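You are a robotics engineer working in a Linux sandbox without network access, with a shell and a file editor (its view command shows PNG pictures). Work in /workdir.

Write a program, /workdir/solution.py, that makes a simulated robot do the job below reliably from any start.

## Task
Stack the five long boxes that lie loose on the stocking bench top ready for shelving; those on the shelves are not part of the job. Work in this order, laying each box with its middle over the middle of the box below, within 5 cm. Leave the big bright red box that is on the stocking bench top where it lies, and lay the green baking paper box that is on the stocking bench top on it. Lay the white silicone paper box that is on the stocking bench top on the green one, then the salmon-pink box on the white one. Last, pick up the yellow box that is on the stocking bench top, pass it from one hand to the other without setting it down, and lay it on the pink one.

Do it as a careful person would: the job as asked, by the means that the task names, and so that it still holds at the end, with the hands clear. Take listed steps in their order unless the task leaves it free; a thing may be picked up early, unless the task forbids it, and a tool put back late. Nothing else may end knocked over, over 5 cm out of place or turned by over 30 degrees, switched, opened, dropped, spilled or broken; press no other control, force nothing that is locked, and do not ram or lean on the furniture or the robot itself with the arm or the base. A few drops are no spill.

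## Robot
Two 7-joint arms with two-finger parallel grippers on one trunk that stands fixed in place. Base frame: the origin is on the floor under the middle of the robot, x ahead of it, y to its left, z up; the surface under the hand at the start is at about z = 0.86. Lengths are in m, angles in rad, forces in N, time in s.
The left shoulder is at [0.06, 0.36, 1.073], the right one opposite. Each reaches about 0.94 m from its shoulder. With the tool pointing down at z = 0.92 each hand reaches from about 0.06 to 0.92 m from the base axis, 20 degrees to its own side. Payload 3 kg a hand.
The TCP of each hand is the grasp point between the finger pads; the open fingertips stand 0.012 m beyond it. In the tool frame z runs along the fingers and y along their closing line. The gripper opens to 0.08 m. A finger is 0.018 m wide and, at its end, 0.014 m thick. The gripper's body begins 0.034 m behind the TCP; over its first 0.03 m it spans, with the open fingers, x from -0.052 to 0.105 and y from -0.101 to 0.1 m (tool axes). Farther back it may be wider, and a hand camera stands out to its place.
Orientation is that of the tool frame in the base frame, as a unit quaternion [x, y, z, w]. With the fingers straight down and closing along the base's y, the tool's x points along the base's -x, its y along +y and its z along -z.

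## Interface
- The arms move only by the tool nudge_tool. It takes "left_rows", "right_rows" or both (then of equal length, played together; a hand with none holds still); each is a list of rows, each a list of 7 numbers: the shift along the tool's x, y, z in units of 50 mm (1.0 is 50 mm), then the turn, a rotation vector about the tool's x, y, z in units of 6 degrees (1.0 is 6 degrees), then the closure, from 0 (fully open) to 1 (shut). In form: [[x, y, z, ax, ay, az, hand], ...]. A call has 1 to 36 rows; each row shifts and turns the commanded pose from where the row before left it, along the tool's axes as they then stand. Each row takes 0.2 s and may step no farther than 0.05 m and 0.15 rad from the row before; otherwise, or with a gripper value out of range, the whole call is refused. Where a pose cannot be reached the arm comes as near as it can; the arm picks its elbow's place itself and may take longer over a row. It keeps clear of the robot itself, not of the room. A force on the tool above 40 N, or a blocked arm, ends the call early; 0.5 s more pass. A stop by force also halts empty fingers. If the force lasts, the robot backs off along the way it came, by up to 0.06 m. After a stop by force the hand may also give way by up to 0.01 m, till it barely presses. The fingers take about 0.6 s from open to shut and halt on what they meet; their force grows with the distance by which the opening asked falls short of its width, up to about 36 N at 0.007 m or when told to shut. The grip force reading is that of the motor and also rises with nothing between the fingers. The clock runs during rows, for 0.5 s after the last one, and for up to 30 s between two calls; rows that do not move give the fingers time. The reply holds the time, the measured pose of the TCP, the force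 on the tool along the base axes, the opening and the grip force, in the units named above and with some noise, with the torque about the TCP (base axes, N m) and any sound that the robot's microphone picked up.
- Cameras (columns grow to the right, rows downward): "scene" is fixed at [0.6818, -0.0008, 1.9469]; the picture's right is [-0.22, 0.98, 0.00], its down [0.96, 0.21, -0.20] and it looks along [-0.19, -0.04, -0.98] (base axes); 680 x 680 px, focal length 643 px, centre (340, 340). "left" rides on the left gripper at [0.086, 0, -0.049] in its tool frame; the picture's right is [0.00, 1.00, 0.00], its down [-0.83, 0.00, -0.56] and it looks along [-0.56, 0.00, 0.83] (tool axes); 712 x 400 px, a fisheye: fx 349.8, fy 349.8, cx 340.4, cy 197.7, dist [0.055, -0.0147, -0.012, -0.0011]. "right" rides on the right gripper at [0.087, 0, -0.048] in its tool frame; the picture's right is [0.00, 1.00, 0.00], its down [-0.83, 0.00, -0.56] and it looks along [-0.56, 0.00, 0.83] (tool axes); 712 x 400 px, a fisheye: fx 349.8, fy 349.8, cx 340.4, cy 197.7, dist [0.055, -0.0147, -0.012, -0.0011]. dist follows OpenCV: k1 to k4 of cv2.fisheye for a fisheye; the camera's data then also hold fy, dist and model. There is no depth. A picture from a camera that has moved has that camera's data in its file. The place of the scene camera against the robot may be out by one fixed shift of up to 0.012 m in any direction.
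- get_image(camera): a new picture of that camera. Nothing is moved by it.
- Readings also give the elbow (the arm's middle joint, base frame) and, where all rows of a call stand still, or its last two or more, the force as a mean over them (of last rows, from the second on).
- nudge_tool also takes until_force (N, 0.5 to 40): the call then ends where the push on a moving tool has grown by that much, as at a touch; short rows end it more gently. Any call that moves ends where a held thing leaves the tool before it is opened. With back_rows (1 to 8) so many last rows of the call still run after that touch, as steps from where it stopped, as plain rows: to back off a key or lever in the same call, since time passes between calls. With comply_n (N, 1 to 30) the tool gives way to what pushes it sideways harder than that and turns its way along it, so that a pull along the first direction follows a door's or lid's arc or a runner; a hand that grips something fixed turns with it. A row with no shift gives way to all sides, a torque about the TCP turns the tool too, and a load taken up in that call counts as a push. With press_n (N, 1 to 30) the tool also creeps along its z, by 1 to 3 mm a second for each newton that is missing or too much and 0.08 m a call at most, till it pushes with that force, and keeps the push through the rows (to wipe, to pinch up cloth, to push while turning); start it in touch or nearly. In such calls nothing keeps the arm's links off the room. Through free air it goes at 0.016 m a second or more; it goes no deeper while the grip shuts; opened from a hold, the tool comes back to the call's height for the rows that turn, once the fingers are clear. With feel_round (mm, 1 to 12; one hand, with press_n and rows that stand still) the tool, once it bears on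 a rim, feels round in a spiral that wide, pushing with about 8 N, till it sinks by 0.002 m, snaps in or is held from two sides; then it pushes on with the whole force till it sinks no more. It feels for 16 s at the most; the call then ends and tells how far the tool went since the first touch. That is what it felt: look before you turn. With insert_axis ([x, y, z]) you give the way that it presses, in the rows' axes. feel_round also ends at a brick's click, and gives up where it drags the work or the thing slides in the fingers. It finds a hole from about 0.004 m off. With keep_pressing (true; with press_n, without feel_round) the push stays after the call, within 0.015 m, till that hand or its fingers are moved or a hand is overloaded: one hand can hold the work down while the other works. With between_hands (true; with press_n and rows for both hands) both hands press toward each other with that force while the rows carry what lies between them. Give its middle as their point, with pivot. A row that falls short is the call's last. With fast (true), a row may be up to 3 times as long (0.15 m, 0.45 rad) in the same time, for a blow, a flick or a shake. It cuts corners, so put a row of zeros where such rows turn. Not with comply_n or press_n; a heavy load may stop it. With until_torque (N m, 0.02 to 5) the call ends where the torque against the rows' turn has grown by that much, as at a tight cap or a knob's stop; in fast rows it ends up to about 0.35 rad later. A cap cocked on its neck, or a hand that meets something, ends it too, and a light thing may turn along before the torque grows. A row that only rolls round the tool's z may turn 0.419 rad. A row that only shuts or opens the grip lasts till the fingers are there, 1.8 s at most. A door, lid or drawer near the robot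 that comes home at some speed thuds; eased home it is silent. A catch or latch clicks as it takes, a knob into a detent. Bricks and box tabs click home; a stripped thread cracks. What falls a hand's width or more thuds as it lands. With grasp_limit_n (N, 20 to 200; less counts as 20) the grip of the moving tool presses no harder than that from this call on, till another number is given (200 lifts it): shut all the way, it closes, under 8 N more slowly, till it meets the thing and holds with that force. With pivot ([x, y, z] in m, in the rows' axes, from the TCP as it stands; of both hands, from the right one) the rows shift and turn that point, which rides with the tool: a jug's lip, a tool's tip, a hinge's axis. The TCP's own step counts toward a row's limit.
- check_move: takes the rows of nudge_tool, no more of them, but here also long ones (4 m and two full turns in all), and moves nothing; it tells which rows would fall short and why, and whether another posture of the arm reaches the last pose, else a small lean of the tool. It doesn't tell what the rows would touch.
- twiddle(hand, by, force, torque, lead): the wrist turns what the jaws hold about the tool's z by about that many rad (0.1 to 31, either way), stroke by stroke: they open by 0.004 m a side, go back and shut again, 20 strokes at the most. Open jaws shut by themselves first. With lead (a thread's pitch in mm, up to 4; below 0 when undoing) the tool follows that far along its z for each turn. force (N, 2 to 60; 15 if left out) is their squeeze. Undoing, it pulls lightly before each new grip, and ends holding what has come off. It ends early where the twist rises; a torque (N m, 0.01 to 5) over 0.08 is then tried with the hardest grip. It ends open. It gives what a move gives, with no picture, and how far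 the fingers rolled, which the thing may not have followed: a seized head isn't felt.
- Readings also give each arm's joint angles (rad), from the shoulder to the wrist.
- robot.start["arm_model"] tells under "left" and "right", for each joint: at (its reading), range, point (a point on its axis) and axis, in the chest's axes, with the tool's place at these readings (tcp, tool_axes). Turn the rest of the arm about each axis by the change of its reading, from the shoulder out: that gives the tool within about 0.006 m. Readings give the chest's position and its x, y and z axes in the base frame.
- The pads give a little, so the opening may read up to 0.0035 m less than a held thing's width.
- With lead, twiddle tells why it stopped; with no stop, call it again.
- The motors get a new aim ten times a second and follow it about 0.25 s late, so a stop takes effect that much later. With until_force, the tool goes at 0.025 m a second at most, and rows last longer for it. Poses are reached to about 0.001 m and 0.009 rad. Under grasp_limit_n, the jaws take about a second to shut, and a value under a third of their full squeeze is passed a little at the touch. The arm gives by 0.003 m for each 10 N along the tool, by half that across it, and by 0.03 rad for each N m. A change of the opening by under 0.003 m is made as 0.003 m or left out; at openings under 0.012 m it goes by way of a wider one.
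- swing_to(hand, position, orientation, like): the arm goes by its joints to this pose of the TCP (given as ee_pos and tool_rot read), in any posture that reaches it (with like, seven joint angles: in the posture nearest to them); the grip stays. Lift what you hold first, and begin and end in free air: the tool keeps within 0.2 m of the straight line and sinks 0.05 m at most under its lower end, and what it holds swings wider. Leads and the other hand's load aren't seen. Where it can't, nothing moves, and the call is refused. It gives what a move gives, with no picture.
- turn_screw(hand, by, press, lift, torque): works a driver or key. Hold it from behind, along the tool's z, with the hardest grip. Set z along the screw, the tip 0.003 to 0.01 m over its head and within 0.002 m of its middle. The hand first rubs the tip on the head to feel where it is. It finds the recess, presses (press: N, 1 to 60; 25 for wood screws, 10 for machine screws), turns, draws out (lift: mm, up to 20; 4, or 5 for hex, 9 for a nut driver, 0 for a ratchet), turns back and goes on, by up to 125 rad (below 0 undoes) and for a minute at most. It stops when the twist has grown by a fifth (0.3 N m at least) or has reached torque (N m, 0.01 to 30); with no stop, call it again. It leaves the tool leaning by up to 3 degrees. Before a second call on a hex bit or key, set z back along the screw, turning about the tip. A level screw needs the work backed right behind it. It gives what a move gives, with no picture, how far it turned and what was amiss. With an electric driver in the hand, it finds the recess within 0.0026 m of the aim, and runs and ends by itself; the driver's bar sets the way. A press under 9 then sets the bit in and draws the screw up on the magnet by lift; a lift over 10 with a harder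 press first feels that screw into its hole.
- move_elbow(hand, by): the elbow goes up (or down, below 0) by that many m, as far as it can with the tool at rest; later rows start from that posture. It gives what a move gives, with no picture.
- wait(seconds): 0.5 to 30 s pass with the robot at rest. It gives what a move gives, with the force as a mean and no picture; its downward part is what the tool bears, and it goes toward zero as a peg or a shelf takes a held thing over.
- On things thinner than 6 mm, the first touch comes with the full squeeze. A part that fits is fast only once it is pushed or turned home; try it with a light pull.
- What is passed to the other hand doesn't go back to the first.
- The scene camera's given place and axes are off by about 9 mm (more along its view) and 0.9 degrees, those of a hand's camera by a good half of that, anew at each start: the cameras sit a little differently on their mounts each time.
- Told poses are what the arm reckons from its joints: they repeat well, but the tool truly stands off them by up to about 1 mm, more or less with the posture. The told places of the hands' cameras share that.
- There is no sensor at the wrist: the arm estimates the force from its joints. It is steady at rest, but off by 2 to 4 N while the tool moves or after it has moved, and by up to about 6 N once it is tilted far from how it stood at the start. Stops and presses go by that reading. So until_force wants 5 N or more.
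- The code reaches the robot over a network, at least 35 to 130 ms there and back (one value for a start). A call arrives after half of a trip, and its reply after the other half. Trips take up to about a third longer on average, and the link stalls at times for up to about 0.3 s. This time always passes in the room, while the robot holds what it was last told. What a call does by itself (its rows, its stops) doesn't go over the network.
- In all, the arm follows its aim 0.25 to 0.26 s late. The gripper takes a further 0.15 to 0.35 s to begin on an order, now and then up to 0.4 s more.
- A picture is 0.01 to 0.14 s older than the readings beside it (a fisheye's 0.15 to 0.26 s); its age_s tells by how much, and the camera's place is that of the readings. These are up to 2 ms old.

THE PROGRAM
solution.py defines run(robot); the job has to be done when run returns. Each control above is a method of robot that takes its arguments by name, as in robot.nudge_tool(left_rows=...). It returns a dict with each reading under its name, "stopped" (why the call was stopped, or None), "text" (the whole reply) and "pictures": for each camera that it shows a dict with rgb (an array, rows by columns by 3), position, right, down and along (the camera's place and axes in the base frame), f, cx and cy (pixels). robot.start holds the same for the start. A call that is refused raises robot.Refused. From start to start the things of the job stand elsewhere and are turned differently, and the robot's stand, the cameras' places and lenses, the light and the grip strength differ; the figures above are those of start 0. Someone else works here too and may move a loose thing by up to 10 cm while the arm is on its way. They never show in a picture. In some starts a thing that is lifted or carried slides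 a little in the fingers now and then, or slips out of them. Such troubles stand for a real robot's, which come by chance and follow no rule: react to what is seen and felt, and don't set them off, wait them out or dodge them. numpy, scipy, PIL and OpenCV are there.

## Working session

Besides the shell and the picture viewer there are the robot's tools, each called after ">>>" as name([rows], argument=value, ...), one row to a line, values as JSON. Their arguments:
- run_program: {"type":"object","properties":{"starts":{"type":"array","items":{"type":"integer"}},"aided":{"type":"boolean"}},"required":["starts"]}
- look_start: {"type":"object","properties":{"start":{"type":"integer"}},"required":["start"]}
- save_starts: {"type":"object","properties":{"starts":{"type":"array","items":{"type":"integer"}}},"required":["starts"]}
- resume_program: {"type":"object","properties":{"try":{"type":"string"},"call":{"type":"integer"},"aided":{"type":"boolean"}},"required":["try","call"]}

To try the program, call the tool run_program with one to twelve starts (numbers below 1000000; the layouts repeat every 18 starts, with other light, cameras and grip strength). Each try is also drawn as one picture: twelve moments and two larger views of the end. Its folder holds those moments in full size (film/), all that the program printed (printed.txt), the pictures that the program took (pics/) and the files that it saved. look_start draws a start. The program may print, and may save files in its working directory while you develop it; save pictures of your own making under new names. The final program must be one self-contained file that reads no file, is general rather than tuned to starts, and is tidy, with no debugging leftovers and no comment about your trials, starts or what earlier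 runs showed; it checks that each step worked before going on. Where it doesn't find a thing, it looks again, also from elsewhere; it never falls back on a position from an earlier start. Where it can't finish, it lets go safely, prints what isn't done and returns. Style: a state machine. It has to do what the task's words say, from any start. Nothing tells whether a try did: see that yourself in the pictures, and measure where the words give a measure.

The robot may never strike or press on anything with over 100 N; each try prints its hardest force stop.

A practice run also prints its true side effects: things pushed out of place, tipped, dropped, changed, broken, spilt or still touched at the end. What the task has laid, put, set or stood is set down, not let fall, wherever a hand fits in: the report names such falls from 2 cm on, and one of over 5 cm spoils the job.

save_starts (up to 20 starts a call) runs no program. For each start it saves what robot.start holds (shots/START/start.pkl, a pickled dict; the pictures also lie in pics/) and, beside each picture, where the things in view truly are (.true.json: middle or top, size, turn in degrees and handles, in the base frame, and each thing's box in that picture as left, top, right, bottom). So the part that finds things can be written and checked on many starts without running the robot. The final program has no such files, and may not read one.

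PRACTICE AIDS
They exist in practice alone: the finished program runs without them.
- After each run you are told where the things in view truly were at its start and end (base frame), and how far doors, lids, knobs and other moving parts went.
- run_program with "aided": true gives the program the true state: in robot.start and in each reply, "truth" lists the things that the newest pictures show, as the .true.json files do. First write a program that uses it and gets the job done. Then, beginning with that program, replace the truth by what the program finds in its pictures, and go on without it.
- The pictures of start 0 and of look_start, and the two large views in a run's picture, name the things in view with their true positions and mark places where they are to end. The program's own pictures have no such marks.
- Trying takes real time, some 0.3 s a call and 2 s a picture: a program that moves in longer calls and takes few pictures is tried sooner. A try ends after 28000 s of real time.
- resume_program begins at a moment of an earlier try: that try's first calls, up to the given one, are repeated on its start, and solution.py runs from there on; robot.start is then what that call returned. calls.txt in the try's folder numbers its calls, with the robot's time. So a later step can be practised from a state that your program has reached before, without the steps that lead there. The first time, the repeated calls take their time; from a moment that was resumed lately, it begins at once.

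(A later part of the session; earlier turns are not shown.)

>>> run_program(starts=[6,7,8,9,10,11,12,13,14,15,16,17], aided=true)

```text
start 6: the program ran to its end; ended at 164 s after 104 calls; force stops 0; side effects: none; picture: runs/012_start6/film.png
truly, at the start (base frame, m): baking paper box middle [0.437, -0.3, 0.889], turned 86.0 degrees; zip bag box middle [0.643, -0.29, 0.891], turned -90.0 degrees; silicone paper box middle [0.81, -0.329, 0.885], turned -105.0 degrees; kitchen foil box middle [0.755, 0.08, 0.888], turned -90.0 degrees; cling film box middle [0.531, 0.171, 0.885], turned -73.0 degrees
truly, at the end (base frame, m): baking paper box middle [0.644, -0.291, 0.951], turned 90.0 degrees; zip bag box middle [0.643, -0.29, 0.891], turned -90.0 degrees; silicone paper box middle [0.643, -0.292, 1.004], turned -90.0 degrees; kitchen foil box middle [0.641, -0.29, 1.057], turned -90.0 degrees; cling film box middle [0.641, -0.291, 1.109], turned -90.0 degrees; sponge middle [0.52, 0.55, 0.876]; ink pad middle [0.52, 0.4, 0.868], turned -90.0 degrees
truly, parts that move: right cupboard door turns from 0 (shut) to 105 (open) degrees: 0 at the start, 0 to 0 on the way, 0 at the end; right carton flap turns from 0 (shut) to 150 (open) degrees: 112 at the start, 112 to 112 on the way, 112 at the end; front carton flap turns from 0 (shut) to 150 (open) degrees: 128 at the start, 128 to 128 on the way, 128 at the end; left carton flap turns from 0 (shut) to 150 (open) degrees: 108 at the start, 108 to 108 on the way, 108 at the end; clear key slides from 0 (shut) to 4 (open) mm: -0 at the start, -0 to -0 on the way, -0 at the end; top bench drawer slides from 0 (shut) to 400 (open) mm: 0 at the start, 0 to 0 on the way, 0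 at the end; print key slides from 0 (shut) to 4 (open) mm: -0 at the start, -0 to -0 on the way, -0 at the end; kitchen scale tare button slides from 0 (shut) to 2 (open) mm: -0 at the start, -0 to -0 on the way, -0 at the end
[164s] The five boxes are stacked.

start 7: the program ran to its end; ended at 695 s after 433 calls; force stops 0; side effects: foil spare tipped; picture: runs/012_start7/film.png
truly, at the start (base frame, m): baking paper box middle [0.397, -0.354, 0.889], turned -89.0 degrees; zip bag box middle [0.543, -0.29, 0.891], turned -90.0 degrees; silicone paper box middle [0.645, -0.387, 0.885], turned 101.0 degrees; kitchen foil box middle [0.655, 0.08, 0.888], turned -90.0 degrees; cling film box middle [0.444, 0.012, 0.885], turned -178.0 degrees; front carton flap middle [0.794, 0.055, 1.007], turned to 128.0 degrees (shut 0.0, open 150.0); delivery note middle [0.61, 0.27, 0.86], turned -94.0 degrees; rubber stamp middle [0.73, 0.265, 0.899], turned -82.0 degrees; handle bag roll middle [0.852, 0.057, 0.89], turned -90.0 degrees; handle bag roll middle [0.879, 0.057, 0.935], turned -90.0 degrees
truly, at the end (base frame, m): baking paper box middle [0.543, -0.29, 0.951], turned -90.0 degrees; zip bag box middle [0.543, -0.29, 0.891], turned -90.0 degrees; silicone paper box middle [0.543, -0.291, 1.005], turned 90.0 degrees; kitchen foil box middle [0.629, -0.296, 0.887], turned -87.0 degrees; cling film box middle [0.38, -0.282, 0.885], turned -90.0 degrees; sponge middle [0.42, 0.55, 0.876]; ink pad middle [0.42, 0.4, 0.868], turned -90.0 degrees; kitchen scale middle [0.655, 0.605, 0.869], turned 0.0 degrees
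truly, parts that move: front carton flap turns from 0 (shut) to 150 (open) degrees: 128 at the start, 128 to 128 on the way, 128 at the end; right carton flap turns from 0 (shut) to 150 (open) degrees: 112 at the start, 112 to 112 on the way, 112 at the end; left carton flap turns from 0 (shut) to 150 (open) degrees: 108 at the start, 108 to 108 on the way, 108 at the end; clear key slides from 0 (shut) to 4 (open) mm: -0 at the start, -0 to -0 on the way, -0 at the end
[187s] Setback in lay: the yellow box did not come to rest where it should
[225s] Setback in lay: the yellow box did not come to rest where it should
[263s] Setback in lay: the yellow box did not come to rest where it should
[300s] Setback in lay: the yellow box did not come to rest where it should
[338s] Setback in lay: the yellow box did not come to rest where it should
[376s] Setback in lay: the yellow box did not come to rest where it should
[414s] Setback in lay: the yellow box did not come to rest where it should
[452s] Setback in lay: the yellow box did not come to rest where it should
[490s] Setback in lay: the yellow box did not come to rest where it should
[528s] Setback in lay: the yellow box did not come to rest where it should
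[566s] Setback in lay: the yellow box did not come to rest where it should
[604s] Setback in lay: the yellow box did not come to rest where it should
[642s] Setback in lay: the yellow box did not come to rest where it should
[680s] Setback in lay: the yellow box did not come to rest where it should
[695s] Not done. Not seen to be stacked: yellow

start 8: the program ran to its end; ended at 176 s after 105 calls; force stops 0; side effects: none; picture: runs/012_start8/film.png
truly, at the start (base frame, m): baking paper box middle [0.454, -0.048, 0.889], turned -96.0 degrees; zip bag box middle [0.659, -0.098, 0.891], turned -109.0 degrees; silicone paper box middle [0.824, -0.125, 0.885], turned 102.0 degrees; kitchen foil box middle [0.755, 0.28, 0.888], turned -90.0 degrees; cling film box middle [0.477, 0.332, 0.885], turned -69.0 degrees; front carton flap middle [0.894, 0.255, 1.007], turned to 128.0 degrees (shut 0.0, open 150.0); delivery note middle [0.71, 0.47, 0.86], turned -94.0 degrees; rubber stamp middle [0.83, 0.465, 0.899], turned -82.0 degrees
truly, at the end (base frame, m): baking paper box middle [0.659, -0.098, 0.95], turned -109.0 degrees; zip bag box middle [0.659, -0.098, 0.891], turned -109.0 degrees; silicone paper box middle [0.663, -0.095, 1.004], turned 72.0 degrees; kitchen foil box middle [0.665, -0.094, 1.057], turned -108.0 degrees; cling film box middle [0.666, -0.095, 1.109], turned -108.0 degrees; ink pad middle [0.52, 0.6, 0.868], turned -90.0 degrees; sponge middle [0.52, 0.75, 0.876]
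truly, parts that move: front carton flap turns from 0 (shut) to 150 (open) degrees: 128 at the start, 128 to 128 on the way, 128 at the end; right cupboard door turns from 0 (shut) to 105 (open) degrees: 0 at the start, 0 to 0 on the way, 0 at the end; right carton flap turns from 0 (shut) to 150 (open) degrees: 112 at the start, 112 to 112 on the way, 112 at the end; left carton flap turns from 0 (shut) to 150 (open) degrees: 108 at the start, 108 to 108 on the way, 108 at the end; clear key slides from 0 (shut) to 4 (open) mm: -0 at the start, -0 to -0 on the way, -0 at the end
[176s] The five boxes are stacked.

start 9: the program ran to its end; ended at 165 s after 108 calls; force stops 0; side effects: none; picture: runs/012_start9/film.png
truly, at the start (base frame, m): baking paper box middle [0.434, -0.414, 0.889], turned 84.0 degrees; zip bag box middle [0.551, -0.31, 0.891], turned -94.0 degrees; silicone paper box middle [0.736, -0.342, 0.885], turned -92.0 degrees; kitchen foil box middle [0.755, 0.08, 0.888], turned -90.0 degrees; cling film box middle [0.504, 0.144, 0.885], turned -82.0 degrees; front carton flap middle [0.894, 0.055, 1.007], turned to 128.0 degrees (shut 0.0, open 150.0); delivery note middle [0.71, 0.27, 0.86], turned -94.0 degrees; rubber stamp middle [0.83, 0.265, 0.899], turned -82.0 degrees
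truly, at the end (base frame, m): baking paper box middle [0.551, -0.31, 0.95], turned 86.0 degrees; zip bag box middle [0.551, -0.31, 0.891], turned -94.0 degrees; silicone paper box middle [0.55, -0.308, 1.004], turned -94.0 degrees; kitchen foil box middle [0.548, -0.309, 1.056], turned -94.0 degrees; cling film box middle [0.546, -0.311, 1.109], turned -95.0 degrees; sponge middle [0.52, 0.55, 0.876]; ink pad middle [0.52, 0.4, 0.868], turned -90.0 degrees
truly, parts that move: front carton flap turns from 0 (shut) to 150 (open) degrees: 128 at the start, 128 to 128 on the way, 128 at the end; right cupboard door turns from 0 (shut) to 105 (open) degrees: 0 at the start, 0 to 0 on the way, 0 at the end; right carton flap turns from 0 (shut) to 150 (open) degrees: 112 at the start, 112 to 112 on the way, 112 at the end; left carton flap turns from 0 (shut) to 150 (open) degrees: 108 at the start, 108 to 108 on the way, 108 at the end; clear key slides from 0 (shut) to 4 (open) mm: -0 at the start, -0 to -0 on the way, -0 at the end; top bench drawer slides from 0 (shut) to 400 (open) mm: 0 at the start, 0 to 0 on the way, 0 at the end; print key slides from 0 (shut) to 4 (open) mm: -0 at the start, -0 to -0 on the way, -0 at the end; station power switch turns from -12 (shut) to 12 (open) degrees: 12 at the start, 12 to 12 on the way, 12 at the end
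[165s] The five boxes are stacked.

start 10: the program ran to its end; ended at 173 s after 105 calls; force stops 0; side effects: none; picture: runs/012_start10/film.png
truly, at the start (base frame, m): baking paper box middle [0.469, -0.142, 0.889], turned -102.0 degrees; zip bag box middle [0.603, -0.129, 0.891], turned -91.0 degrees; silicone paper box middle [0.782, -0.199, 0.885], turned 78.0 degrees; kitchen foil box middle [0.755, 0.23, 0.888], turned -90.0 degrees; cling film box middle [0.518, 0.291, 0.885], turned 45.0 degrees; front carton flap middle [0.894, 0.205, 1.007], turned to 128.0 degrees (shut 0.0, open 150.0)
truly, at the end (base frame, m): baking paper box middle [0.604, -0.129, 0.95], turned -91.0 degrees; zip bag box middle [0.604, -0.129, 0.891], turned -91.0 degrees; silicone paper box middle [0.606, -0.126, 1.004], turned 89.0 degrees; kitchen foil box middle [0.605, -0.122, 1.057], turned -91.0 degrees; cling film box middle [0.605, -0.12, 1.109], turned 88.0 degrees; ink pad middle [0.52, 0.55, 0.868], turned -90.0 degrees; sponge middle [0.52, 0.7, 0.876]
truly, parts that move: front carton flap turns from 0 (shut) to 150 (open) degrees: 128 at the start, 128 to 128 on the way, 128 at the end; right cupboard door turns from 0 (shut) to 105 (open) degrees: 0 at the start, 0 to 0 on the way, 0 at the end; right carton flap turns from 0 (shut) to 150 (open) degrees: 112 at the start, 112 to 112 on the way, 112 at the end; left carton flap turns from 0 (shut) to 150 (open) degrees: 108 at the start, 108 to 108 on the way, 108 at the end; clear key slides from 0 (shut) to 4 (open) mm: -0 at the start, -0 to -0 on the way, -0 at the end; kitchen scale tare button slides from 0 (shut) to 2 (open) mm: -0 at the start, -0 to -0 on the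 way, -0 at the end; print key slides from 0 (shut) to 4 (open) mm: -0 at the start, -0 to -0 on the way, -0 at the end; station power switch turns from -12 (shut) to 12 (open) degrees: 12 at the start, 12 to 12 on the way, 12 at the end
[168s] Setback in verify: the yellow box does not lie where it was laid
[173s] The five boxes are stacked.

start 11: the program ran to its end; ended at 66 s after 34 calls; force stops 0; side effects: none; picture: runs/012_start11/film.png
truly, at the start (base frame, m): baking paper box middle [0.364, -0.094, 0.889], turned 102.0 degrees; zip bag box middle [0.543, -0.09, 0.891], turned -90.0 degrees; silicone paper box middle [0.697, -0.067, 0.885], turned -95.0 degrees; kitchen foil box middle [0.655, 0.28, 0.888], turned -90.0 degrees; cling film box middle [0.464, 0.343, 0.885], turned -72.0 degrees; front carton flap middle [0.794, 0.255, 1.007], turned to 128.0 degrees (shut 0.0, open 150.0); delivery note middle [0.61, 0.47, 0.86], turned -94.0 degrees; rubber stamp middle [0.73, 0.465, 0.899], turned -82.0 degrees; handle bag roll middle [0.879, 0.257, 0.935], turned -90.0 degrees; handle bag roll middle [0.852, 0.257, 0.89], turned -90.0 degrees; right carton flap middle [0.905, 0.081, 1.01], turned to 112.0 degrees (shut 0.0, open 150.0)
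truly, at the end (base frame, m): baking paper box middle [0.471, -0.089, 0.889], turned 92.0 degrees; zip bag box middle [0.543, -0.09, 0.891], turned -90.0 degrees; silicone paper box middle [0.697, -0.067, 0.885], turned -95.0 degrees; kitchen foil box middle [0.655, 0.28, 0.888], turned -90.0 degrees; cling film box middle [0.464, 0.343, 0.885], turned -72.0 degrees; ink pad middle [0.42, 0.6, 0.868], turned -90.0 degrees; sponge middle [0.42, 0.75, 0.876]; delivery note middle [0.61, 0.47, 0.86], turned -94.0 degrees
truly, parts that move: front carton flap turns from 0 (shut) to 150 (open) degrees: 128 at the start, 128 to 128 on the way, 128 at the end; right carton flap turns from 0 (shut) to 150 (open) degrees: 112 at the start, 112 to 112 on the way, 112 at the end
[30s] Setback in lay: the right hand did not get there: stopped in row 7 (right hand): the held thing left the tool; the commanded pose 
[37s] Setback in plan: there is no way to take the green box
[37s] Setback in plan: there is no way to take the green box
[37s] Setback in plan: there is no way to take the green box
[37s] Setback in plan: there is no way to take the green box
[37s] Setback in plan: there is no way to take the green box
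[37s] Setback in plan: there is no way to take the green box
[37s] Setback in plan: there is no way to take the green box
[37s] Setback in plan: there is no way to take the green box
[37s] Setback in plan: there is no way to take the green box
[37s] Setback in plan: there is no way to take the green box
[37s] Setback in plan: there is no way to take the green box
[37s] Setback in plan: there is no way to take the green box
[37s] Setback in plan: there is no way to take the green box
[37s] Not done. Not seen to be stacked: green, white, pink, yellow

start 12: the program ran to its end; ended at 159 s after 106 calls; force stops 0; side effects: none; picture: runs/012_start12/film.png
truly, at the start (base frame, m): baking paper box middle [0.407, -0.368, 0.889], turned 73.0 degrees; zip bag box middle [0.543, -0.29, 0.891], turned -90.0 degrees; silicone paper box middle [0.726, -0.367, 0.885], turned -85.0 degrees; kitchen foil box middle [0.655, 0.08, 0.888], turned -90.0 degrees; cling film box middle [0.434, 0.182, 0.885], turned 48.0 degrees; front carton flap middle [0.794, 0.055, 1.007], turned to 128.0 degrees (shut 0.0, open 150.0); delivery note middle [0.61, 0.27, 0.86], turned -94.0 degrees; handle bag roll middle [0.879, 0.057, 0.935], turned -90.0 degrees; rubber stamp middle [0.73, 0.265, 0.899], turned -82.0 degrees; handle bag roll middle [0.852, 0.057, 0.89], turned -90.0 degrees; right carton flap middle [0.905, -0.119, 1.01], turned to 112.0 degrees (shut 0.0, open 150.0); left carton flap middle [0.905, 0.226, 1.011], turned to 108.0 degrees (shut 0.0, open 150.0); open carton middle [0.905, 0.055, 0.916], turned -90.0 degrees; handle bag roll middle [0.931, 0.055, 0.935], turned -90.0 degrees
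truly, at the end (base frame, m): baking paper box middle [0.542, -0.29, 0.951], turned 90.0 degrees; zip bag box middle [0.543, -0.29, 0.891], turned -90.0 degrees; silicone paper box middle [0.541, -0.289, 1.004], turned -90.0 degrees; kitchen foil box middle [0.54, -0.288, 1.057], turned -89.0 degrees; cling film box middle [0.539, -0.288, 1.109], turned 91.0 degrees; sponge middle [0.42, 0.55, 0.876]; ink pad middle [0.42, 0.4, 0.868], turned -90.0 degrees; kitchen scale middle [0.655, 0.605, 0.869], turned 0.0 degrees
truly, parts that move: front carton flap turns from 0 (shut) to 150 (open) degrees: 128 at the start, 128 to 128 on the way, 128 at the end; right carton flap turns from 0 (shut) to 150 (open) degrees: 112 at the start, 112 to 112 on the way, 112 at the end; left carton flap turns from 0 (shut) to 150 (open) degrees: 108 at the start, 108 to 108 on the way, 108 at the end; clear key slides from 0 (shut) to 4 (open) mm: -0 at the start, -0 to -0 on the way, -0 at the end; print key slides from 0 (shut) to 4 (open) mm: -0 at the start, -0 to -0 on the way, -0 at the end; kitchen scale tare button slides from 0 (shut) to 2 (open) mm: -0 at the start, -0 to -0 on the way, -0 at the end; station power switch turns from -12 (shut) to 12 (open) degrees: 12 at the start, 12 to 12 on the way, 12 at the end
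[159s] The five boxes are stacked.

start 13: the program ran to its end; ended at 177 s after 108 calls; force stops 0; side effects: none; picture: runs/012_start13/film.png
truly, at the start (base frame, m): baking paper box middle [0.51, -0.288, 0.889], turned -71.0 degrees; zip bag box middle [0.643, -0.14, 0.891], turned -90.0 degrees; silicone paper box middle [0.802, -0.197, 0.885], turned -117.0 degrees; kitchen foil box middle [0.755, 0.23, 0.888], turned -90.0 degrees; cling film box middle [0.59, 0.307, 0.885], turned -76.0 degrees; front carton flap middle [0.894, 0.205, 1.007], turned to 128.0 degrees (shut 0.0, open 150.0); handle bag roll middle [0.979, 0.207, 0.935], turned -90.0 degrees; handle bag roll middle [0.952, 0.207, 0.89], turned -90.0 degrees; right carton flap middle [1.005, 0.031, 1.01], turned to 112.0 degrees (shut 0.0, open 150.0); delivery note middle [0.71, 0.42, 0.86], turned -94.0 degrees; rubber stamp middle [0.83, 0.415, 0.899], turned -82.0 degrees; open carton middle [1.005, 0.205, 0.916], turned -90.0 degrees; handle bag roll middle [1.031, 0.205, 0.935], turned -90.0 degrees; handle bag roll middle [1.005, 0.205, 0.89], turned -90.0 degrees; left carton flap middle [1.005, 0.376, 1.011], turned to 108.0 degrees (shut 0.0, open 150.0); back carton flap middle [1.1, 0.205, 1.016], turned to 102.0 degrees (shut 0.0, open 150.0)
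truly, at the end (base frame, m): baking paper box middle [0.643, -0.14, 0.951], turned -90.0 degrees; zip bag box middle [0.643, -0.14, 0.891], turned -90.0 degrees; silicone paper box middle [0.642, -0.14, 1.004], turned -90.0 degrees; kitchen foil box middle [0.64, -0.14, 1.057], turned -90.0 degrees; cling film box middle [0.639, -0.138, 1.109], turned -90.0 degrees; ink pad middle [0.52, 0.55, 0.868], turned -90.0 degrees; sponge middle [0.52, 0.7, 0.876]
truly, parts that move: front carton flap turns from 0 (shut) to 150 (open) degrees: 128 at the start, 128 to 128 on the way, 128 at the end; right carton flap turns from 0 (shut) to 150 (open) degrees: 112 at the start, 112 to 112 on the way, 112 at the end; left carton flap turns from 0 (shut) to 150 (open) degrees: 108 at the start, 108 to 108 on the way, 108 at the end; back carton flap turns from 0 (shut) to 150 (open) degrees: 102 at the start, 102 to 102 on the way, 102 at the end; right cupboard door turns from 0 (shut) to 105 (open) degrees: 0 at the start, 0 to 0 on the way, 0 at the end; clear key slides from 0 (shut) to 4 (open) mm: -0 at the start, -0 to -0 on the way, -0 at the end; print key slides from 0 (shut) to 4 (open) mm: -0 at the start, -0 to -0 on the way, -0 at the end
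[177s] The five boxes are stacked.

start 14: the program ran to its end; ended at 299 s after 184 calls; force stops 0; side effects: none; picture: runs/012_start14/film.png
truly, at the start (base frame, m): baking paper box middle [0.536, -0.255, 0.889], turned -89.0 degrees; zip bag box middle [0.702, -0.31, 0.891], turned 82.0 degrees; silicone paper box middle [0.862, -0.361, 0.885], turned -84.0 degrees; kitchen foil box middle [0.805, 0.13, 0.888], turned -90.0 degrees; cling film box middle [0.685, 0.194, 0.885], turned 88.0 degrees; front carton flap middle [0.944, 0.105, 1.007], turned to 128.0 degrees (shut 0.0, open 150.0); delivery note middle [0.76, 0.32, 0.86], turned -94.0 degrees; rubber stamp middle [0.88, 0.315, 0.899], turned -82.0 degrees; ink pad middle [0.57, 0.45, 0.868], turned -90.0 degrees
truly, at the end (base frame, m): baking paper box middle [0.703, -0.309, 0.951], turned -98.0 degrees; zip bag box middle [0.702, -0.31, 0.891], turned 82.0 degrees; silicone paper box middle [0.701, -0.31, 1.004], turned -97.0 degrees; kitchen foil box middle [0.701, -0.312, 1.057], turned -97.0 degrees; cling film box middle [0.699, -0.313, 1.109], turned 83.0 degrees; sponge middle [0.57, 0.6, 0.876]; ink pad middle [0.57, 0.45, 0.868], turned -90.0 degrees
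truly, parts that move: front carton flap turns from 0 (shut) to 150 (open) degrees: 128 at the start, 128 to 128 on the way, 128 at the end; right cupboard door turns from 0 (shut) to 105 (open) degrees: 0 at the start, 0 to 0 on the way, 0 at the end; right carton flap turns from 0 (shut) to 150 (open) degrees: 112 at the start, 112 to 112 on the way, 112 at the end; left carton flap turns from 0 (shut) to 150 (open) degrees: 108 at the start, 108 to 108 on the way, 108 at the end; clear key slides from 0 (shut) to 4 (open) mm: -0 at the start, -0 to -0 on the way, -0 at the end; print key slides from 0 (shut) to 4 (open) mm: -0 at the start, -0 to -0 on the way, -0 at the end; station power switch turns from -12 (shut) to 12 (open) degrees: 12 at the start, 12 to 12 on the way, 12 at the end; kitchen scale tare button slides from 0 (shut) to 2 (open) mm: -0 at the start, -0 to -0 on the way, -0 at the end
[171s] Setback in pass: the left hand did not get there: stopped in row 12 (left hand): the held thing left the tool; the commanded pose 
[219s] Setback in pass: the right hand does not see the yellow box in the left one
[298s] The five boxes are stacked.

start 15: the program ran to its end; ended at 1186 s after 843 calls; force stops 0; side effects: none; picture: runs/012_start15/film.png
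truly, at the start (base frame, m): baking paper box middle [0.491, -0.325, 0.889], turned 86.0 degrees; zip bag box middle [0.658, -0.383, 0.891], turned -86.0 degrees; silicone paper box middle [0.749, -0.221, 0.885], turned 93.0 degrees; kitchen foil box middle [0.705, 0.13, 0.888], turned -90.0 degrees; cling film box middle [0.451, 0.153, 0.885], turned -99.0 degrees
truly, at the end (base frame, m): baking paper box middle [0.48, -0.422, 0.889], turned 90.0 degrees; zip bag box middle [0.661, -0.383, 0.891], turned -86.0 degrees; silicone paper box middle [0.732, -0.221, 0.885], turned 92.0 degrees; kitchen foil box middle [0.705, 0.13, 0.888], turned -90.0 degrees; cling film box middle [0.451, 0.153, 0.885], turned -99.0 degrees; sponge middle [0.47, 0.6, 0.876]; ink pad middle [0.47, 0.45, 0.868], turned -90.0 degrees
truly, parts that move: right carton flap turns from 0 (shut) to 150 (open) degrees: 112 at the start, 112 to 112 on the way, 112 at the end; front carton flap turns from 0 (shut) to 150 (open) degrees: 128 at the start, 128 to 128 on the way, 128 at the end; back carton flap turns from 0 (shut) to 150 (open) degrees: 102 at the start, 102 to 102 on the way, 102 at the end
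[28s] Setback in lay: the right hand did not get there: stopped in row 4 (right hand): the held thing left the tool; the commanded pose 
[362s] Setback in aim: the right hand did not get there: stopped in row 6 (right hand): the held thing left the tool; the commanded pose 
[465s] Setback in lay: the right hand did not get there: stopped in row 8 (right hand): the held thing left the tool; the commanded pose 
[519s] Setback in grasp: the green box sat badly in the fingers
[758s] Setback in grasp: the green box sat badly in the fingers
[890s] Setback in grasp: the green box sat badly in the fingers
[1186s] Not done. Not seen to be stacked: green, white, pink, yellow

start 16: the program ran to its end; ended at 171 s after 105 calls; force stops 0; side effects: none; picture: runs/012_start16/film.png
truly, at the start (base frame, m): baking paper box middle [0.41, -0.116, 0.889], turned -90.0 degrees; zip bag box middle [0.524, -0.139, 0.891], turned 99.0 degrees; silicone paper box middle [0.694, -0.262, 0.885], turned 74.0 degrees; kitchen foil box middle [0.655, 0.23, 0.888], turned -90.0 degrees; cling film box middle [0.445, 0.262, 0.885], turned -63.0 degrees; front carton flap middle [0.794, 0.205, 1.007], turned to 128.0 degrees (shut 0.0, open 150.0); handle bag roll middle [0.879, 0.207, 0.935], turned -90.0 degrees; delivery note middle [0.61, 0.42, 0.86], turned -94.0 degrees; handle bag roll middle [0.852, 0.207, 0.89], turned -90.0 degrees; rubber stamp middle [0.73, 0.415, 0.899], turned -82.0 degrees; right carton flap middle [0.905, 0.031, 1.01], turned to 112.0 degrees (shut 0.0, open 150.0); left carton flap middle [0.905, 0.376, 1.011], turned to 108.0 degrees (shut 0.0, open 150.0); open carton middle [0.905, 0.205, 0.916], turned -90.0 degrees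; handle bag roll middle [0.931, 0.205, 0.935], turned -90.0 degrees; handle bag roll middle [0.905, 0.205, 0.89], turned -90.0 degrees; back carton flap middle [1.0, 0.205, 1.016], turned to 102.0 degrees (shut 0.0, open 150.0)
truly, at the end (base frame, m): baking paper box middle [0.525, -0.139, 0.951], turned -81.0 degrees; zip bag box middle [0.524, -0.139, 0.891], turned 99.0 degrees; silicone paper box middle [0.526, -0.139, 1.004], turned 99.0 degrees; kitchen foil box middle [0.526, -0.138, 1.057], turned -81.0 degrees; cling film box middle [0.525, -0.138, 1.109], turned -81.0 degrees; ink pad middle [0.42, 0.55, 0.868], turned -90.0 degrees; sponge middle [0.42, 0.7, 0.876]; delivery note middle [0.611, 0.42, 0.86], turned -94.0 degrees
truly, parts that move: front carton flap turns from 0 (shut) to 150 (open) degrees: 128 at the start, 128 to 128 on the way, 128 at the end; right carton flap turns from 0 (shut) to 150 (open) degrees: 112 at the start, 112 to 112 on the way, 112 at the end; left carton flap turns from 0 (shut) to 150 (open) degrees: 108 at the start, 108 to 108 on the way, 108 at the end; back carton flap turns from 0 (shut) to 150 (open) degrees: 102 at the start, 102 to 102 on the way, 102 at the end; clear key slides from 0 (shut) to 4 (open) mm: -0 at the start, -0 to -0 on the way, -0 at the end; print key slides from 0 (shut) to 4 (open) mm: -0 at the start, -0 to -0 on the way, -0 at the end; station power switch turns from -12 (shut) to 12 (open) degrees: 12 at the start, 12 to 12 on the way, 12 at the end
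[170s] The five boxes are stacked.

start 17: the program ran to its end; ended at 166 s after 104 calls; force stops 0; side effects: none; picture: runs/012_start17/film.png
truly, at the start (base frame, m): baking paper box middle [0.392, -0.181, 0.889], turned 79.0 degrees; zip bag box middle [0.587, -0.253, 0.891], turned 105.0 degrees; silicone paper box middle [0.74, -0.195, 0.885], turned -78.0 degrees; kitchen foil box middle [0.655, 0.23, 0.888], turned -90.0 degrees; cling film box middle [0.469, 0.269, 0.885], turned -79.0 degrees; front carton flap middle [0.794, 0.205, 1.007], turned to 128.0 degrees (shut 0.0, open 150.0); handle bag roll middle [0.879, 0.207, 0.935], turned -90.0 degrees; handle bag roll middle [0.852, 0.207, 0.89], turned -90.0 degrees; right carton flap middle [0.905, 0.031, 1.01], turned to 112.0 degrees (shut 0.0, open 150.0); rubber stamp middle [0.73, 0.415, 0.899], turned -82.0 degrees; open carton middle [0.905, 0.205, 0.916], turned -90.0 degrees; handle bag roll middle [0.931, 0.205, 0.935], turned -90.0 degrees; left carton flap middle [0.905, 0.376, 1.011], turned to 108.0 degrees (shut 0.0, open 150.0); delivery note middle [0.61, 0.42, 0.86], turned -94.0 degrees; back carton flap middle [1.0, 0.205, 1.016], turned to 102.0 degrees (shut 0.0, open 150.0); clear key middle [0.793, 0.504, 0.901], slid to -0.0 (shut 0.0, open 0.004)
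truly, at the end (base frame, m): baking paper box middle [0.588, -0.251, 0.95], turned 105.0 degrees; zip bag box middle [0.587, -0.253, 0.891], turned 105.0 degrees; silicone paper box middle [0.588, -0.252, 1.004], turned -74.0 degrees; kitchen foil box middle [0.589, -0.251, 1.057], turned -74.0 degrees; cling film box middle [0.591, -0.252, 1.109], turned -75.0 degrees; ink pad middle [0.42, 0.55, 0.868], turned -90.0 degrees; delivery note middle [0.613, 0.42, 0.86], turned -94.0 degrees
truly, parts that move: front carton flap turns from 0 (shut) to 150 (open) degrees: 128 at the start, 128 to 128 on the way, 128 at the end; right carton flap turns from 0 (shut) to 150 (open) degrees: 112 at the start, 112 to 112 on the way, 112 at the end; left carton flap turns from 0 (shut) to 150 (open) degrees: 108 at the start, 108 to 108 on the way, 108 at the end; back carton flap turns from 0 (shut) to 150 (open) degrees: 102 at the start, 102 to 102 on the way, 102 at the end; clear key slides from 0 (shut) to 4 (open) mm: -0 at the start, -0 to -0 on the way, -0 at the end; station power switch turns from -12 (shut) to 12 (open) degrees: 12 at the start, 12 to 12 on the way, 12 at the end; print key slides from 0 (shut) to 4 (open) mm: -0 at the start, -0 to -0 on the way, -0 at the end
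[166s] The five boxes are stacked.
```

```bash
cd /workdir && python3 dev/sum.py 12 | grep -v '^ *$'; echo; sed -n 14,34p runs/012_start7/log.txt | cut -c1-190
```

```text
012_start6 gR wR pR[0,.023,.08,0,-11.0] yL[.056,.019,.08,8,0]
      err survey:2/1/1/0.4 sight:3/1/1/0.2 grasp:3/1/1/0.5 aim:3/1/2/0.3 verify:2/1/1/0.4 pass_over:2/0/2/0.2
012_start7 wR>[.02,.015,.08,0,0] gR wR pR yL[.056,.019,.08,8,0] 
      MOVED pink call 111 t 181.7 [0.542, -0.291, 1.057] -90.0 -> [0.629, -0.296, 0.887] -87.0 tilt 90 L [0.3686, 0.58, 1.1997] R [0.5404, -0.3465, 1.1394]
      !! Setback in lay: the yellow box did not come to rest where it should
      yR 
      !! Setback in lay: the yellow box did not come to rest where it should
      yR 
      !! Setback in lay: the yellow box did not come to rest where it should
      yR 
      !! Setback in lay: the yellow box did not come to rest where it should
      yR 
      !! Setback in lay: the yellow box did not come to rest where it should
      yR yR yR yR yR yR yR yR yR
      err survey:2/3/1/0.5 sight:3/3/1/0.3 grasp:4/1/3/0.5 verify:1/2/1/0.3 aim:4/1/5/0.3 pass_over:2/0/4/0.2
012_start8 gR wR[0,.023,.08,0,5] pL yL[.056,.019,.08,8,0]
      err survey:28/2/1/0.3 sight:6/4/1/0.5 grasp:1/0/4/0.5 aim:1/1/5/0.6 verify:23/2/1/0.3 pass_over:6/0/5/0.2
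012_start9 gR[0,.019,.08,0,0] wR pR[.038,.023,.08,0,5] yL[.056,.019,.08,8,0] (relook)
      err survey:5/3/2/0.5 sight:5/4/1/0.5 grasp:4/4/2/0.5 aim:4/1/4/0.5 verify:2/2/1/0.4 pass_over:3/0/4/0.1
012_start10 gR[0,.015,.08,0,0] wR pL yR[.056,.019,.08,8,0] 
      !! Setback in verify: the yellow box does not lie where it was laid
      err survey:4/1/1/0.6 sight:4/1/1/0.4 grasp:1/0/2/0.6 aim:2/1/2/0.5 verify:4/2/1/0.5 pass_over:3/0/1/0.4
012_start11 gR 
      stop call 18 stopped in row 7 (right hand): the held thing left the tool; the commanded pose is now the at [0.5057, -0.0885, 0.9822] F [-0.7, -0.8, 0.9]
      !! Setback in lay: the right hand did not get there: stopped in row 7 (right hand): the held thing left the tool; the commanded pose is now the measured one
      !! Setback in plan: there is no way to take the green box
      !! Setback in plan: there is no way to take the green box
      !! Setback in plan: there is no way to take the green box
      !! Setback in plan: there is no way to take the green box
      err survey:10/1/1/0.4 sight:0/3/0/0.4 grasp:1/0/0/0.3 aim:2/0/1/0.4
012_start12 gR[0,.015,.08,0,0] wR pR yL[.056,.019,.08,8,0]
      err survey:3/3/1/0.5 sight:4/3/1/0.7 grasp:3/1/2/1.1 aim:3/1/2/0.7 verify:3/3/1/0.5 pass_over:3/1/2/0.6
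012_start13 gR[0,.015,.08,0,0] wR pL[.02,.023,.08,0,0] pR yL[.056,.019,.08,8,0]
      err survey:4/2/1/0.6 sight:4/2/1/0.5 grasp:2/0/1/0.6 aim:3/0/1/0.3 verify:11/4/11/2.5 pass_over:4/0/2/0.3
012_start14 gR wR[0,.023,.08,0,5] pL> pL> pR yL[.056,.019,.08,8,0] yL[.056,.019,.08,8,0] 
      stop call 104 stopped in row 12 (left hand): the held thing left the tool; the commanded pose is now the at [0.5593, 0.0528, 0.9625] F [2.0, -1.5, -0.4]
      !! Setback in pass: the left hand did not get there: stopped in row 12 (left hand): the held thing left the tool; the commanded pose is now the measured one
      yL[.056,.019,.08,8,0] yL[.056,.019,.08,8,0] yL[.056,.019,.08,8,0] yL[.056,.019,.08,8,0] yL[.056,.019,.08,8,0] yL[.056,.019,.08,8,0] yL[.056,.019,.08,8,0] (relook) 
      MOVED yellow call 130 t 209.4 [0.56, -0.002, 0.885] 90.0 -> [0.565, -0.002, 0.885] 90.0 tilt 0 L [0.5656, 0.0078, 0.8854] R [0.3699, -0.5793, 1.2008]
      !! Setback in pass: the right hand does not see the yellow box in the left one
      yL[.056,.019,.08,8,0]
      err survey:7/7/1/1 sight:56/7/10/2 grasp:46/6/8/1.8 aim:3/1/3/0.5 verify:4/6/1/0.9 pass_over:1/0/4/0.2
012_start15 wR>[0,.015,.08,0,-5.0] 
      stop call 15 stopped in row 4 (right hand): the held thing left the tool; the commanded pose is now the at [0.7263, -0.1852, 0.9789] F [-0.6, -1.7, 0.3]
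      !! Setback in lay: the right hand did not get there: stopped in row 4 (right hand): the held thing left the tool; the commanded pose is now the measured one
      gR gR> gR gR> gR gR> gR gR> gR gR> gR gR> gR 
      stop call 259 stopped in row 6 (right hand): the held thing left the tool; the commanded pose is now the at [0.4979, -0.3898, 1.005] F [-0.7, -1.1, -1.4]
      !! Setback in aim: the right hand did not get there: stopped in row 6 (right hand): the held thing left the tool; the commanded pose is now the measured one
      gR gR> gR gR> 
      stop call 332 stopped in row 8 (right hand): the held thing left the tool; the commanded pose is now the at [0.4814, -0.4174, 0.9333] F [-1.5, 0.8, -1.6]
      !! Setback in lay: the right hand did not get there: stopped in row 8 (right hand): the held thing left the tool; the commanded pose is now the measured one
      gR[0,.015,.08,0,0] gR> gR> gR gR> gR gR> gR gR> gR gR> gR> gR> gR gR> gR gR> gR> gR gR> gR gR> gR gR> gR gR> gR gR>
      err survey:3/2/5/0.5 sight:11/1/5/0.5 grasp:2/1/3/0.6 aim:1/1/2/0.6 verify:3/1/0/0.5
012_start16 gL[0,.019,.08,0,0] wR[-.02,.023,.08,0,0] pL yL[.056,.019,.08,8,0]
      err survey:1/1/1/0.4 sight:1/0/1/0.4 grasp:1/1/1/0.2 aim:1/1/5/0.4 verify:1/1/1/0.4 pass_over:2/1/6/0.5
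012_start17 gR wR pL[.038,.018,.08,8,0] yL[.056,.019,.08,8,0]
      err survey:2/1/1/0.5 sight:2/1/1/0.4 grasp:3/0/1/0.3 aim:1/1/1/0.6 verify:1/1/1/0.5 pass_over:3/0/0/0.2

verify    t67 call43 cpu0.0 g(0.542,-0.290,0.951,-90,0.0)e[-0,-1,0,-0.2,t0]
plan      t67 call43 cpu0.0 white right stack c0.6 grip[1.0, 0.0, 0.023, 0.08, 0.0, 0.0] goal [ 0.542 -0.29   1.005] -90 meet None
sight     t70 call45 cpu0.4 w(0.720,-0.381,0.885,-90,0.0)e[-1,0,0,-0.1,t0]
grasp     t80 call52 cpu0.6 held w(0.720,-0.380,0.918,-90,0.5)e[-2,0,3,-0.3,t0] F16.0 q[0.466, 0.588, -0.569, 1.751, 0.389, 0.918, -1.834]
aim       t83 call55 cpu0.6 held w(0.672,-0.291,1.028,-90,0.5)e[-1,-0,1,-0.3,t0] F16.1 q[0.689, 0.29, -0.63, 1.864, 0.206, 1.051, -1.588]
   stop call 59 stopped in row 8 (right hand): the force on the tool changed by as much as was asked; the  at [0.5422, -0.2888, 1.0056] F [0.1, -1.1, -2.8]
lay       t94 call62 cpu0.7 w(0.542,-0.290,1.005,-90,0.0)e[-1,-1,0,-0.2,t0]
verify    t96 call64 cpu0.0 w(0.542,-0.290,1.005,-90,0.0)e[-1,-1,0,-0.3,t0]
plan      t96 call64 cpu0.0 pink right stack c0.4 grip[1.0, 0.0, 0.023, 0.08, 0.0, 0.0] goal [ 0.542 -0.29   1.058] -90 meet None
sight     t100 call66 cpu0.2 p(0.654,0.081,0.887,-90,0.0)e[-1,-1,-1,-0.1,t0]
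grasp     t110 call73 cpu0.5 held p(0.653,0.082,0.918,-90,0.2)e[-2,0,0,0.2,t0] F16.4 q[0.864, 0.78, -0.318, 1.325, 0.258, 1.075, -1.063]
aim       t116 call76 cpu0.7 held p(0.671,-0.292,1.083,-90,0.2)e[-1,0,1,-0.2,t0] F16.5 q[0.663, 0.229, -0.604, 1.775, 0.148, 1.183, -1.552]
   stop call 80 stopped in row 9 (right hand): the force on the tool changed by as much as was asked; the  at [0.5413, -0.2884, 1.0615] F [-0.8, -0.5, -5.1]
lay       t127 call83 cpu0.4 p(0.542,-0.290,1.058,-90,0.0)e[-1,-0,1,-0.3,t0]
verify    t128 call85 cpu0.0 p(0.541,-0.291,1.058,-90,0.0)e[-0,-1,1,-0.3,t0]
plan      t128 call85 cpu0.1 yellow left stack c3.9 grip[1.0, 0.056, 0.019, 0.08, 8.0, 0.0] goal [ 0.541 -0.291  1.11 ] 90 meet [0.41 0.12 0.96]
sight     t136 call88 cpu0.2 y(0.441,0.009,0.885,2,0.0)e[-3,-3,0,0.2,t0]
grasp     t146 call95 cpu0.8 held y(0.440,0.009,0.913,2,0.2)e[-4,-0,-2,0.2,t0] F16.7 q[1.278, 0.354, -0.651, 2.079, 0.38, 0.929, -2.71]
pass_over t172 call107 cpu0.8 held y(0.407,0.128,0.942,90,6.8)e[2,-0,4,0.2,t1] F17.3 q[0.937, 0.143, -0.058, 2.313, 0.347, 0.522, -0.981]
aim       t178 call110 cpu0.4 held y(0.380,-0.288,1.135,90,0.5)e[4,0,5,0.0,t8] F16.1 q[0.45, -0.833, -0.368, 2.578, -0.152, 1.34, -1.346]
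   MOVED pink call 111 t 181.7 [0.542, -0.291, 1.057] -90.0 -> [0.629, -0.296, 0.887] -87.0 tilt 90 L [0.3686, 0.58, 1.1997] R [0.5404, -0.3465, 1.1394]
```

```bash
cd /workdir && sed -n 1,24p runs/012_start15/log.txt | cut -c1-230; echo; grep -n "" runs/012_start14/log.txt | sed -n 36,62p | cut -c1-200
```

```text
survey    t7 call5 cpu4.1 r(0.658,-0.381,0.891,-87,0.0)e[-2,-0,0,-0.5,t0] g(0.490,-0.323,0.889,86,0.0)e[2,1,0,-0.3,t0] y(0.451,0.155,0.885,81,0.0)e[2,1,0,0.3,t0] p(0.705,0.132,0.887,-90,0.0)e[-2,0,-1,-0.2,t0] w(0.749,-0.220,0.885,
plan      t7 call5 cpu0.6 white right aside c4.0 grip[1.0, 0.0, 0.015, 0.08, 0.0, -5.0] goal [0.56  0.08  0.885] -90 meet None
sight     t16 call7 cpu0.3 w(0.748,-0.219,0.885,-87,0.0)e[-2,-1,0,-0.2,t0]
grasp     t26 call14 cpu0.7 held w(0.746,-0.219,0.915,-87,4.8)e[-2,-1,0,-0.3,t0] F18.9 q[0.262, 0.67, -0.082, 1.456, 0.075, 1.103, -1.459]
   stop call 15 stopped in row 4 (right hand): the held thing left the tool; the commanded pose is now the at [0.7263, -0.1852, 0.9789] F [-0.6, -1.7, 0.3]
!! Setback in lay: the right hand did not get there: stopped in row 4 (right hand): the held thing left the tool; the commanded pose is now the measured one
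recover   t32 call17 cpu0.0 
survey    t36 call19 cpu1.7 r(0.657,-0.382,0.891,-86,0.0)e[-1,-0,0,-0.4,t0] g(0.490,-0.324,0.889,86,0.0)e[1,1,0,-0.3,t0] y(0.451,0.156,0.885,81,0.0)e[3,1,0,0.3,t0] p(0.705,0.132,0.887,-90,0.0)e[-2,0,-1,-0.2,t0] w(0.732,-0.220,0.88
plan      t36 call19 cpu0.2 green right stack c0.1 grip[-1.0, 0.0, 0.023, 0.08, 0.0, 0.0] goal [ 0.657 -0.382  0.951] 94 meet None
sight     t40 call21 cpu0.3 g(0.490,-0.323,0.889,86,0.0)e[2,1,0,-0.2,t0]
grasp     t50 call28 cpu0.5 held g(0.490,-0.324,0.920,86,0.1)e[1,-0,1,-0.2,t0] F19.5 q[0.206, -0.094, -0.124, 2.611, -0.014, 0.627, -1.405]
aim       t53 call31 cpu0.5 held g(0.497,-0.392,0.976,93,0.1)e[1,-0,0,0.2,t0] F19.1 q[0.14, -0.202, -0.213, 2.545, -0.049, 0.798, -1.662]
   stop call 35 stopped in row 8 (right hand): the force on the tool changed by as much as was asked; the  at [0.657, -0.3814, 0.9555] F [0.4, -1.3, -3.2]
lay       t64 call38 cpu0.6 g(0.657,-0.382,0.951,94,0.0)e[1,0,0,0.6,t0]
verify    t66 call40 cpu0.0 g(0.657,-0.382,0.951,93,0.0)e[1,1,0,0.2,t0]
plan      t66 call40 cpu0.5 green right aside c0.0 grip[-1.0, 0.0, 0.023, 0.08, 0.0, 0.0] goal [ 0.48  -0.42   0.889] 90 meet None
sight     t68 call42 cpu0.1 g(0.657,-0.382,0.951,93,0.0)e[1,1,0,0.1,t0]
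grasp     t78 call49 cpu0.6 held g(0.657,-0.383,0.981,93,0.2)e[1,1,0,0.2,t0] F19.4 q[0.115, 0.236, -0.159, 1.986, 0.044, 0.922, -1.691]
   stop call 53 stopped in row 8 (right hand): the force on the tool changed by as much as was asked; the  at [0.4809, -0.4204, 0.8956] F [-0.3, -1.2, -0.7]
lay       t88 call55 cpu0.3 g(0.480,-0.420,0.889,90,0.0)e[2,1,0,-0.0,t0]
verify    t90 call57 cpu0.0 g(0.480,-0.421,0.889,90,0.0)e[1,1,0,0.3,t0]
plan      t90 call57 cpu0.2 green right stack c0.0 grip[-1.0, 0.0, 0.023, 0.08, 0.0, 0.0] goal [ 0.657 -0.382  0.951] 94 meet None
sight     t92 call59 cpu0.3 g(0.480,-0.421,0.889,90,0.0)e[1,1,0,0.3,t0]
grasp     t102 call66 cpu0.5 held g(0.480,-0.422,0.919,90,0.1)e[1,-0,-0,0.3,t0] F19.5 q[0.065, -0.119, -0.211, 2.635, -0.044, 0.621, -1.686]

36:sight     t156 call96 cpu0.2 y(0.691,0.198,0.885,89,0.0)e[5,-6,0,0.8,t0]
37:grasp     t168 call103 cpu0.4 held y(0.691,0.201,0.916,89,0.3)e[6,-0,6,-0.3,t6] F18.0 q[0.576, 0.494, -0.483, 1.85, 0.482, 0.887, -1.765]
38:   stop call 104 stopped in row 12 (left hand): the held thing left the tool; the commanded pose is now the at [0.5593, 0.0528, 0.9625] F [2.0, -1.5, -0.4]
39:!! Setback in pass: the left hand did not get there: stopped in row 12 (left hand): the held thing left the tool; the commanded pose is now the measured one
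40:recover   t175 call106 cpu0.0 
41:survey    t179 call108 cpu0.7 r(0.702,-0.306,0.891,82,0.0)e[4,1,0,0.4,t0] g(0.701,-0.308,0.951,-97,0.0)e[-1,-2,0,0.9,t0] w(0.700,-0.309,1.005,-97,0.0)e[-1,-1,1,0.2,t0] p(0.700,-0.312,1.058,83,0.0)e
42:plan      t179 call108 cpu0.1 yellow left stack c2.9 grip[-1.0, 0.056, 0.019, 0.08, 8.0, 0.0] goal [ 0.7   -0.312  1.11 ] -97 meet [0.56 0.   0.96]
43:sight     t184 call110 cpu0.3 y(0.565,0.003,0.885,-89,0.0)e[-5,6,0,0.7,t0]
44:plan      t184 call110 cpu0.1 yellow left stack c2.9 grip[-1.0, 0.056, 0.019, 0.08, 8.0, 0.0] goal [ 0.7   -0.312  1.11 ] -97 meet [0.56 0.   0.96]
45:sight     t186 call112 cpu0.6 y(0.568,-0.039,0.873,-89,4.8)e[38,7,-8,1.4,t0]
46:plan      t186 call112 cpu0.1 yellow left stack c2.9 grip[-1.0, 0.056, 0.019, 0.08, 8.0, 0.0] goal [ 0.7   -0.312  1.11 ] -97 meet [0.56 0.   0.96]
47:sight     t188 call114 cpu0.4 y(0.565,0.001,0.885,-89,0.0)e[-3,5,0,0.7,t0]
48:plan      t188 call114 cpu0.1 yellow left stack c2.9 grip[-1.0, 0.056, 0.019, 0.08, 8.0, 0.0] goal [ 0.7   -0.312  1.11 ] -97 meet [0.56 0.   0.96]
49:sight     t190 call116 cpu0.6 y(0.567,-0.043,0.872,-89,5.0)e[42,6,-10,1.4,t0]
50:plan      t190 call116 cpu0.1 yellow left stack c2.9 grip[-1.0, 0.056, 0.019, 0.08, 8.0, 0.0] goal [ 0.7   -0.312  1.11 ] -97 meet [0.56 0.   0.96]
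51:sight     t192 call118 cpu0.4 y(0.568,-0.056,0.870,-88,7.7)e[56,6,-8,2.0,t0]
52:plan      t192 call118 cpu0.1 yellow left stack c2.9 grip[-1.0, 0.056, 0.019, 0.08, 8.0, 0.0] goal [ 0.7   -0.312  1.11 ] -97 meet [0.56 0.   0.96]
53:sight     t194 call120 cpu0.4 y(0.567,-0.044,0.874,-88,6.9)e[43,6,-6,1.7,t0]
54:plan      t194 call120 cpu0.1 yellow left stack c2.9 grip[-1.0, 0.056, 0.019, 0.08, 8.0, 0.0] goal [ 0.7   -0.312  1.11 ] -97 meet [0.56 0.   0.96]
55:sight     t196 call122 cpu0.1 y(0.567,-0.044,0.874,-88,6.6)e[43,6,-6,1.6,t0]
56:grasp     t199 call124 cpu0.0 y(0.567,-0.044,0.874,-88,6.6)e[43,6,-6,1.6,t0]
57:sight     t201 call126 cpu0.4 y(0.567,-0.046,0.872,-88,6.7)e[46,6,-7,1.6,t0]
58:   MOVED yellow call 130 t 209.4 [0.56, -0.002, 0.885] 90.0 -> [0.565, -0.002, 0.885] 90.0 tilt 0 L [0.5656, 0.0078, 0.8854] R [0.3699, -0.5793, 1.2008]
59:grasp     t211 call133 cpu0.4 held y(0.567,-0.047,0.903,-89,6.4)e[46,0,-7,1.4,t0] F17.7 q[0.977, 0.417, -0.394, 1.965, 0.257, 0.791, -1.112]
60:!! Setback in pass: the right hand does not see the yellow box in the left one
61:recover   t226 call141 cpu0.3 held y(0.560,-0.000,0.956,-90,0.3)e[46,0,-7,1.1,t6] F17.8 q[0.899, 0.23, -0.387, 2.103, 0.304, 0.778, -1.258]
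62:   stop call 145 stopped in row 10 (left hand): the force on the tool changed by as much as was asked; the  at [0.56, 0.0549, 0.8854] F [1.4, -2.9, -0.5]
```

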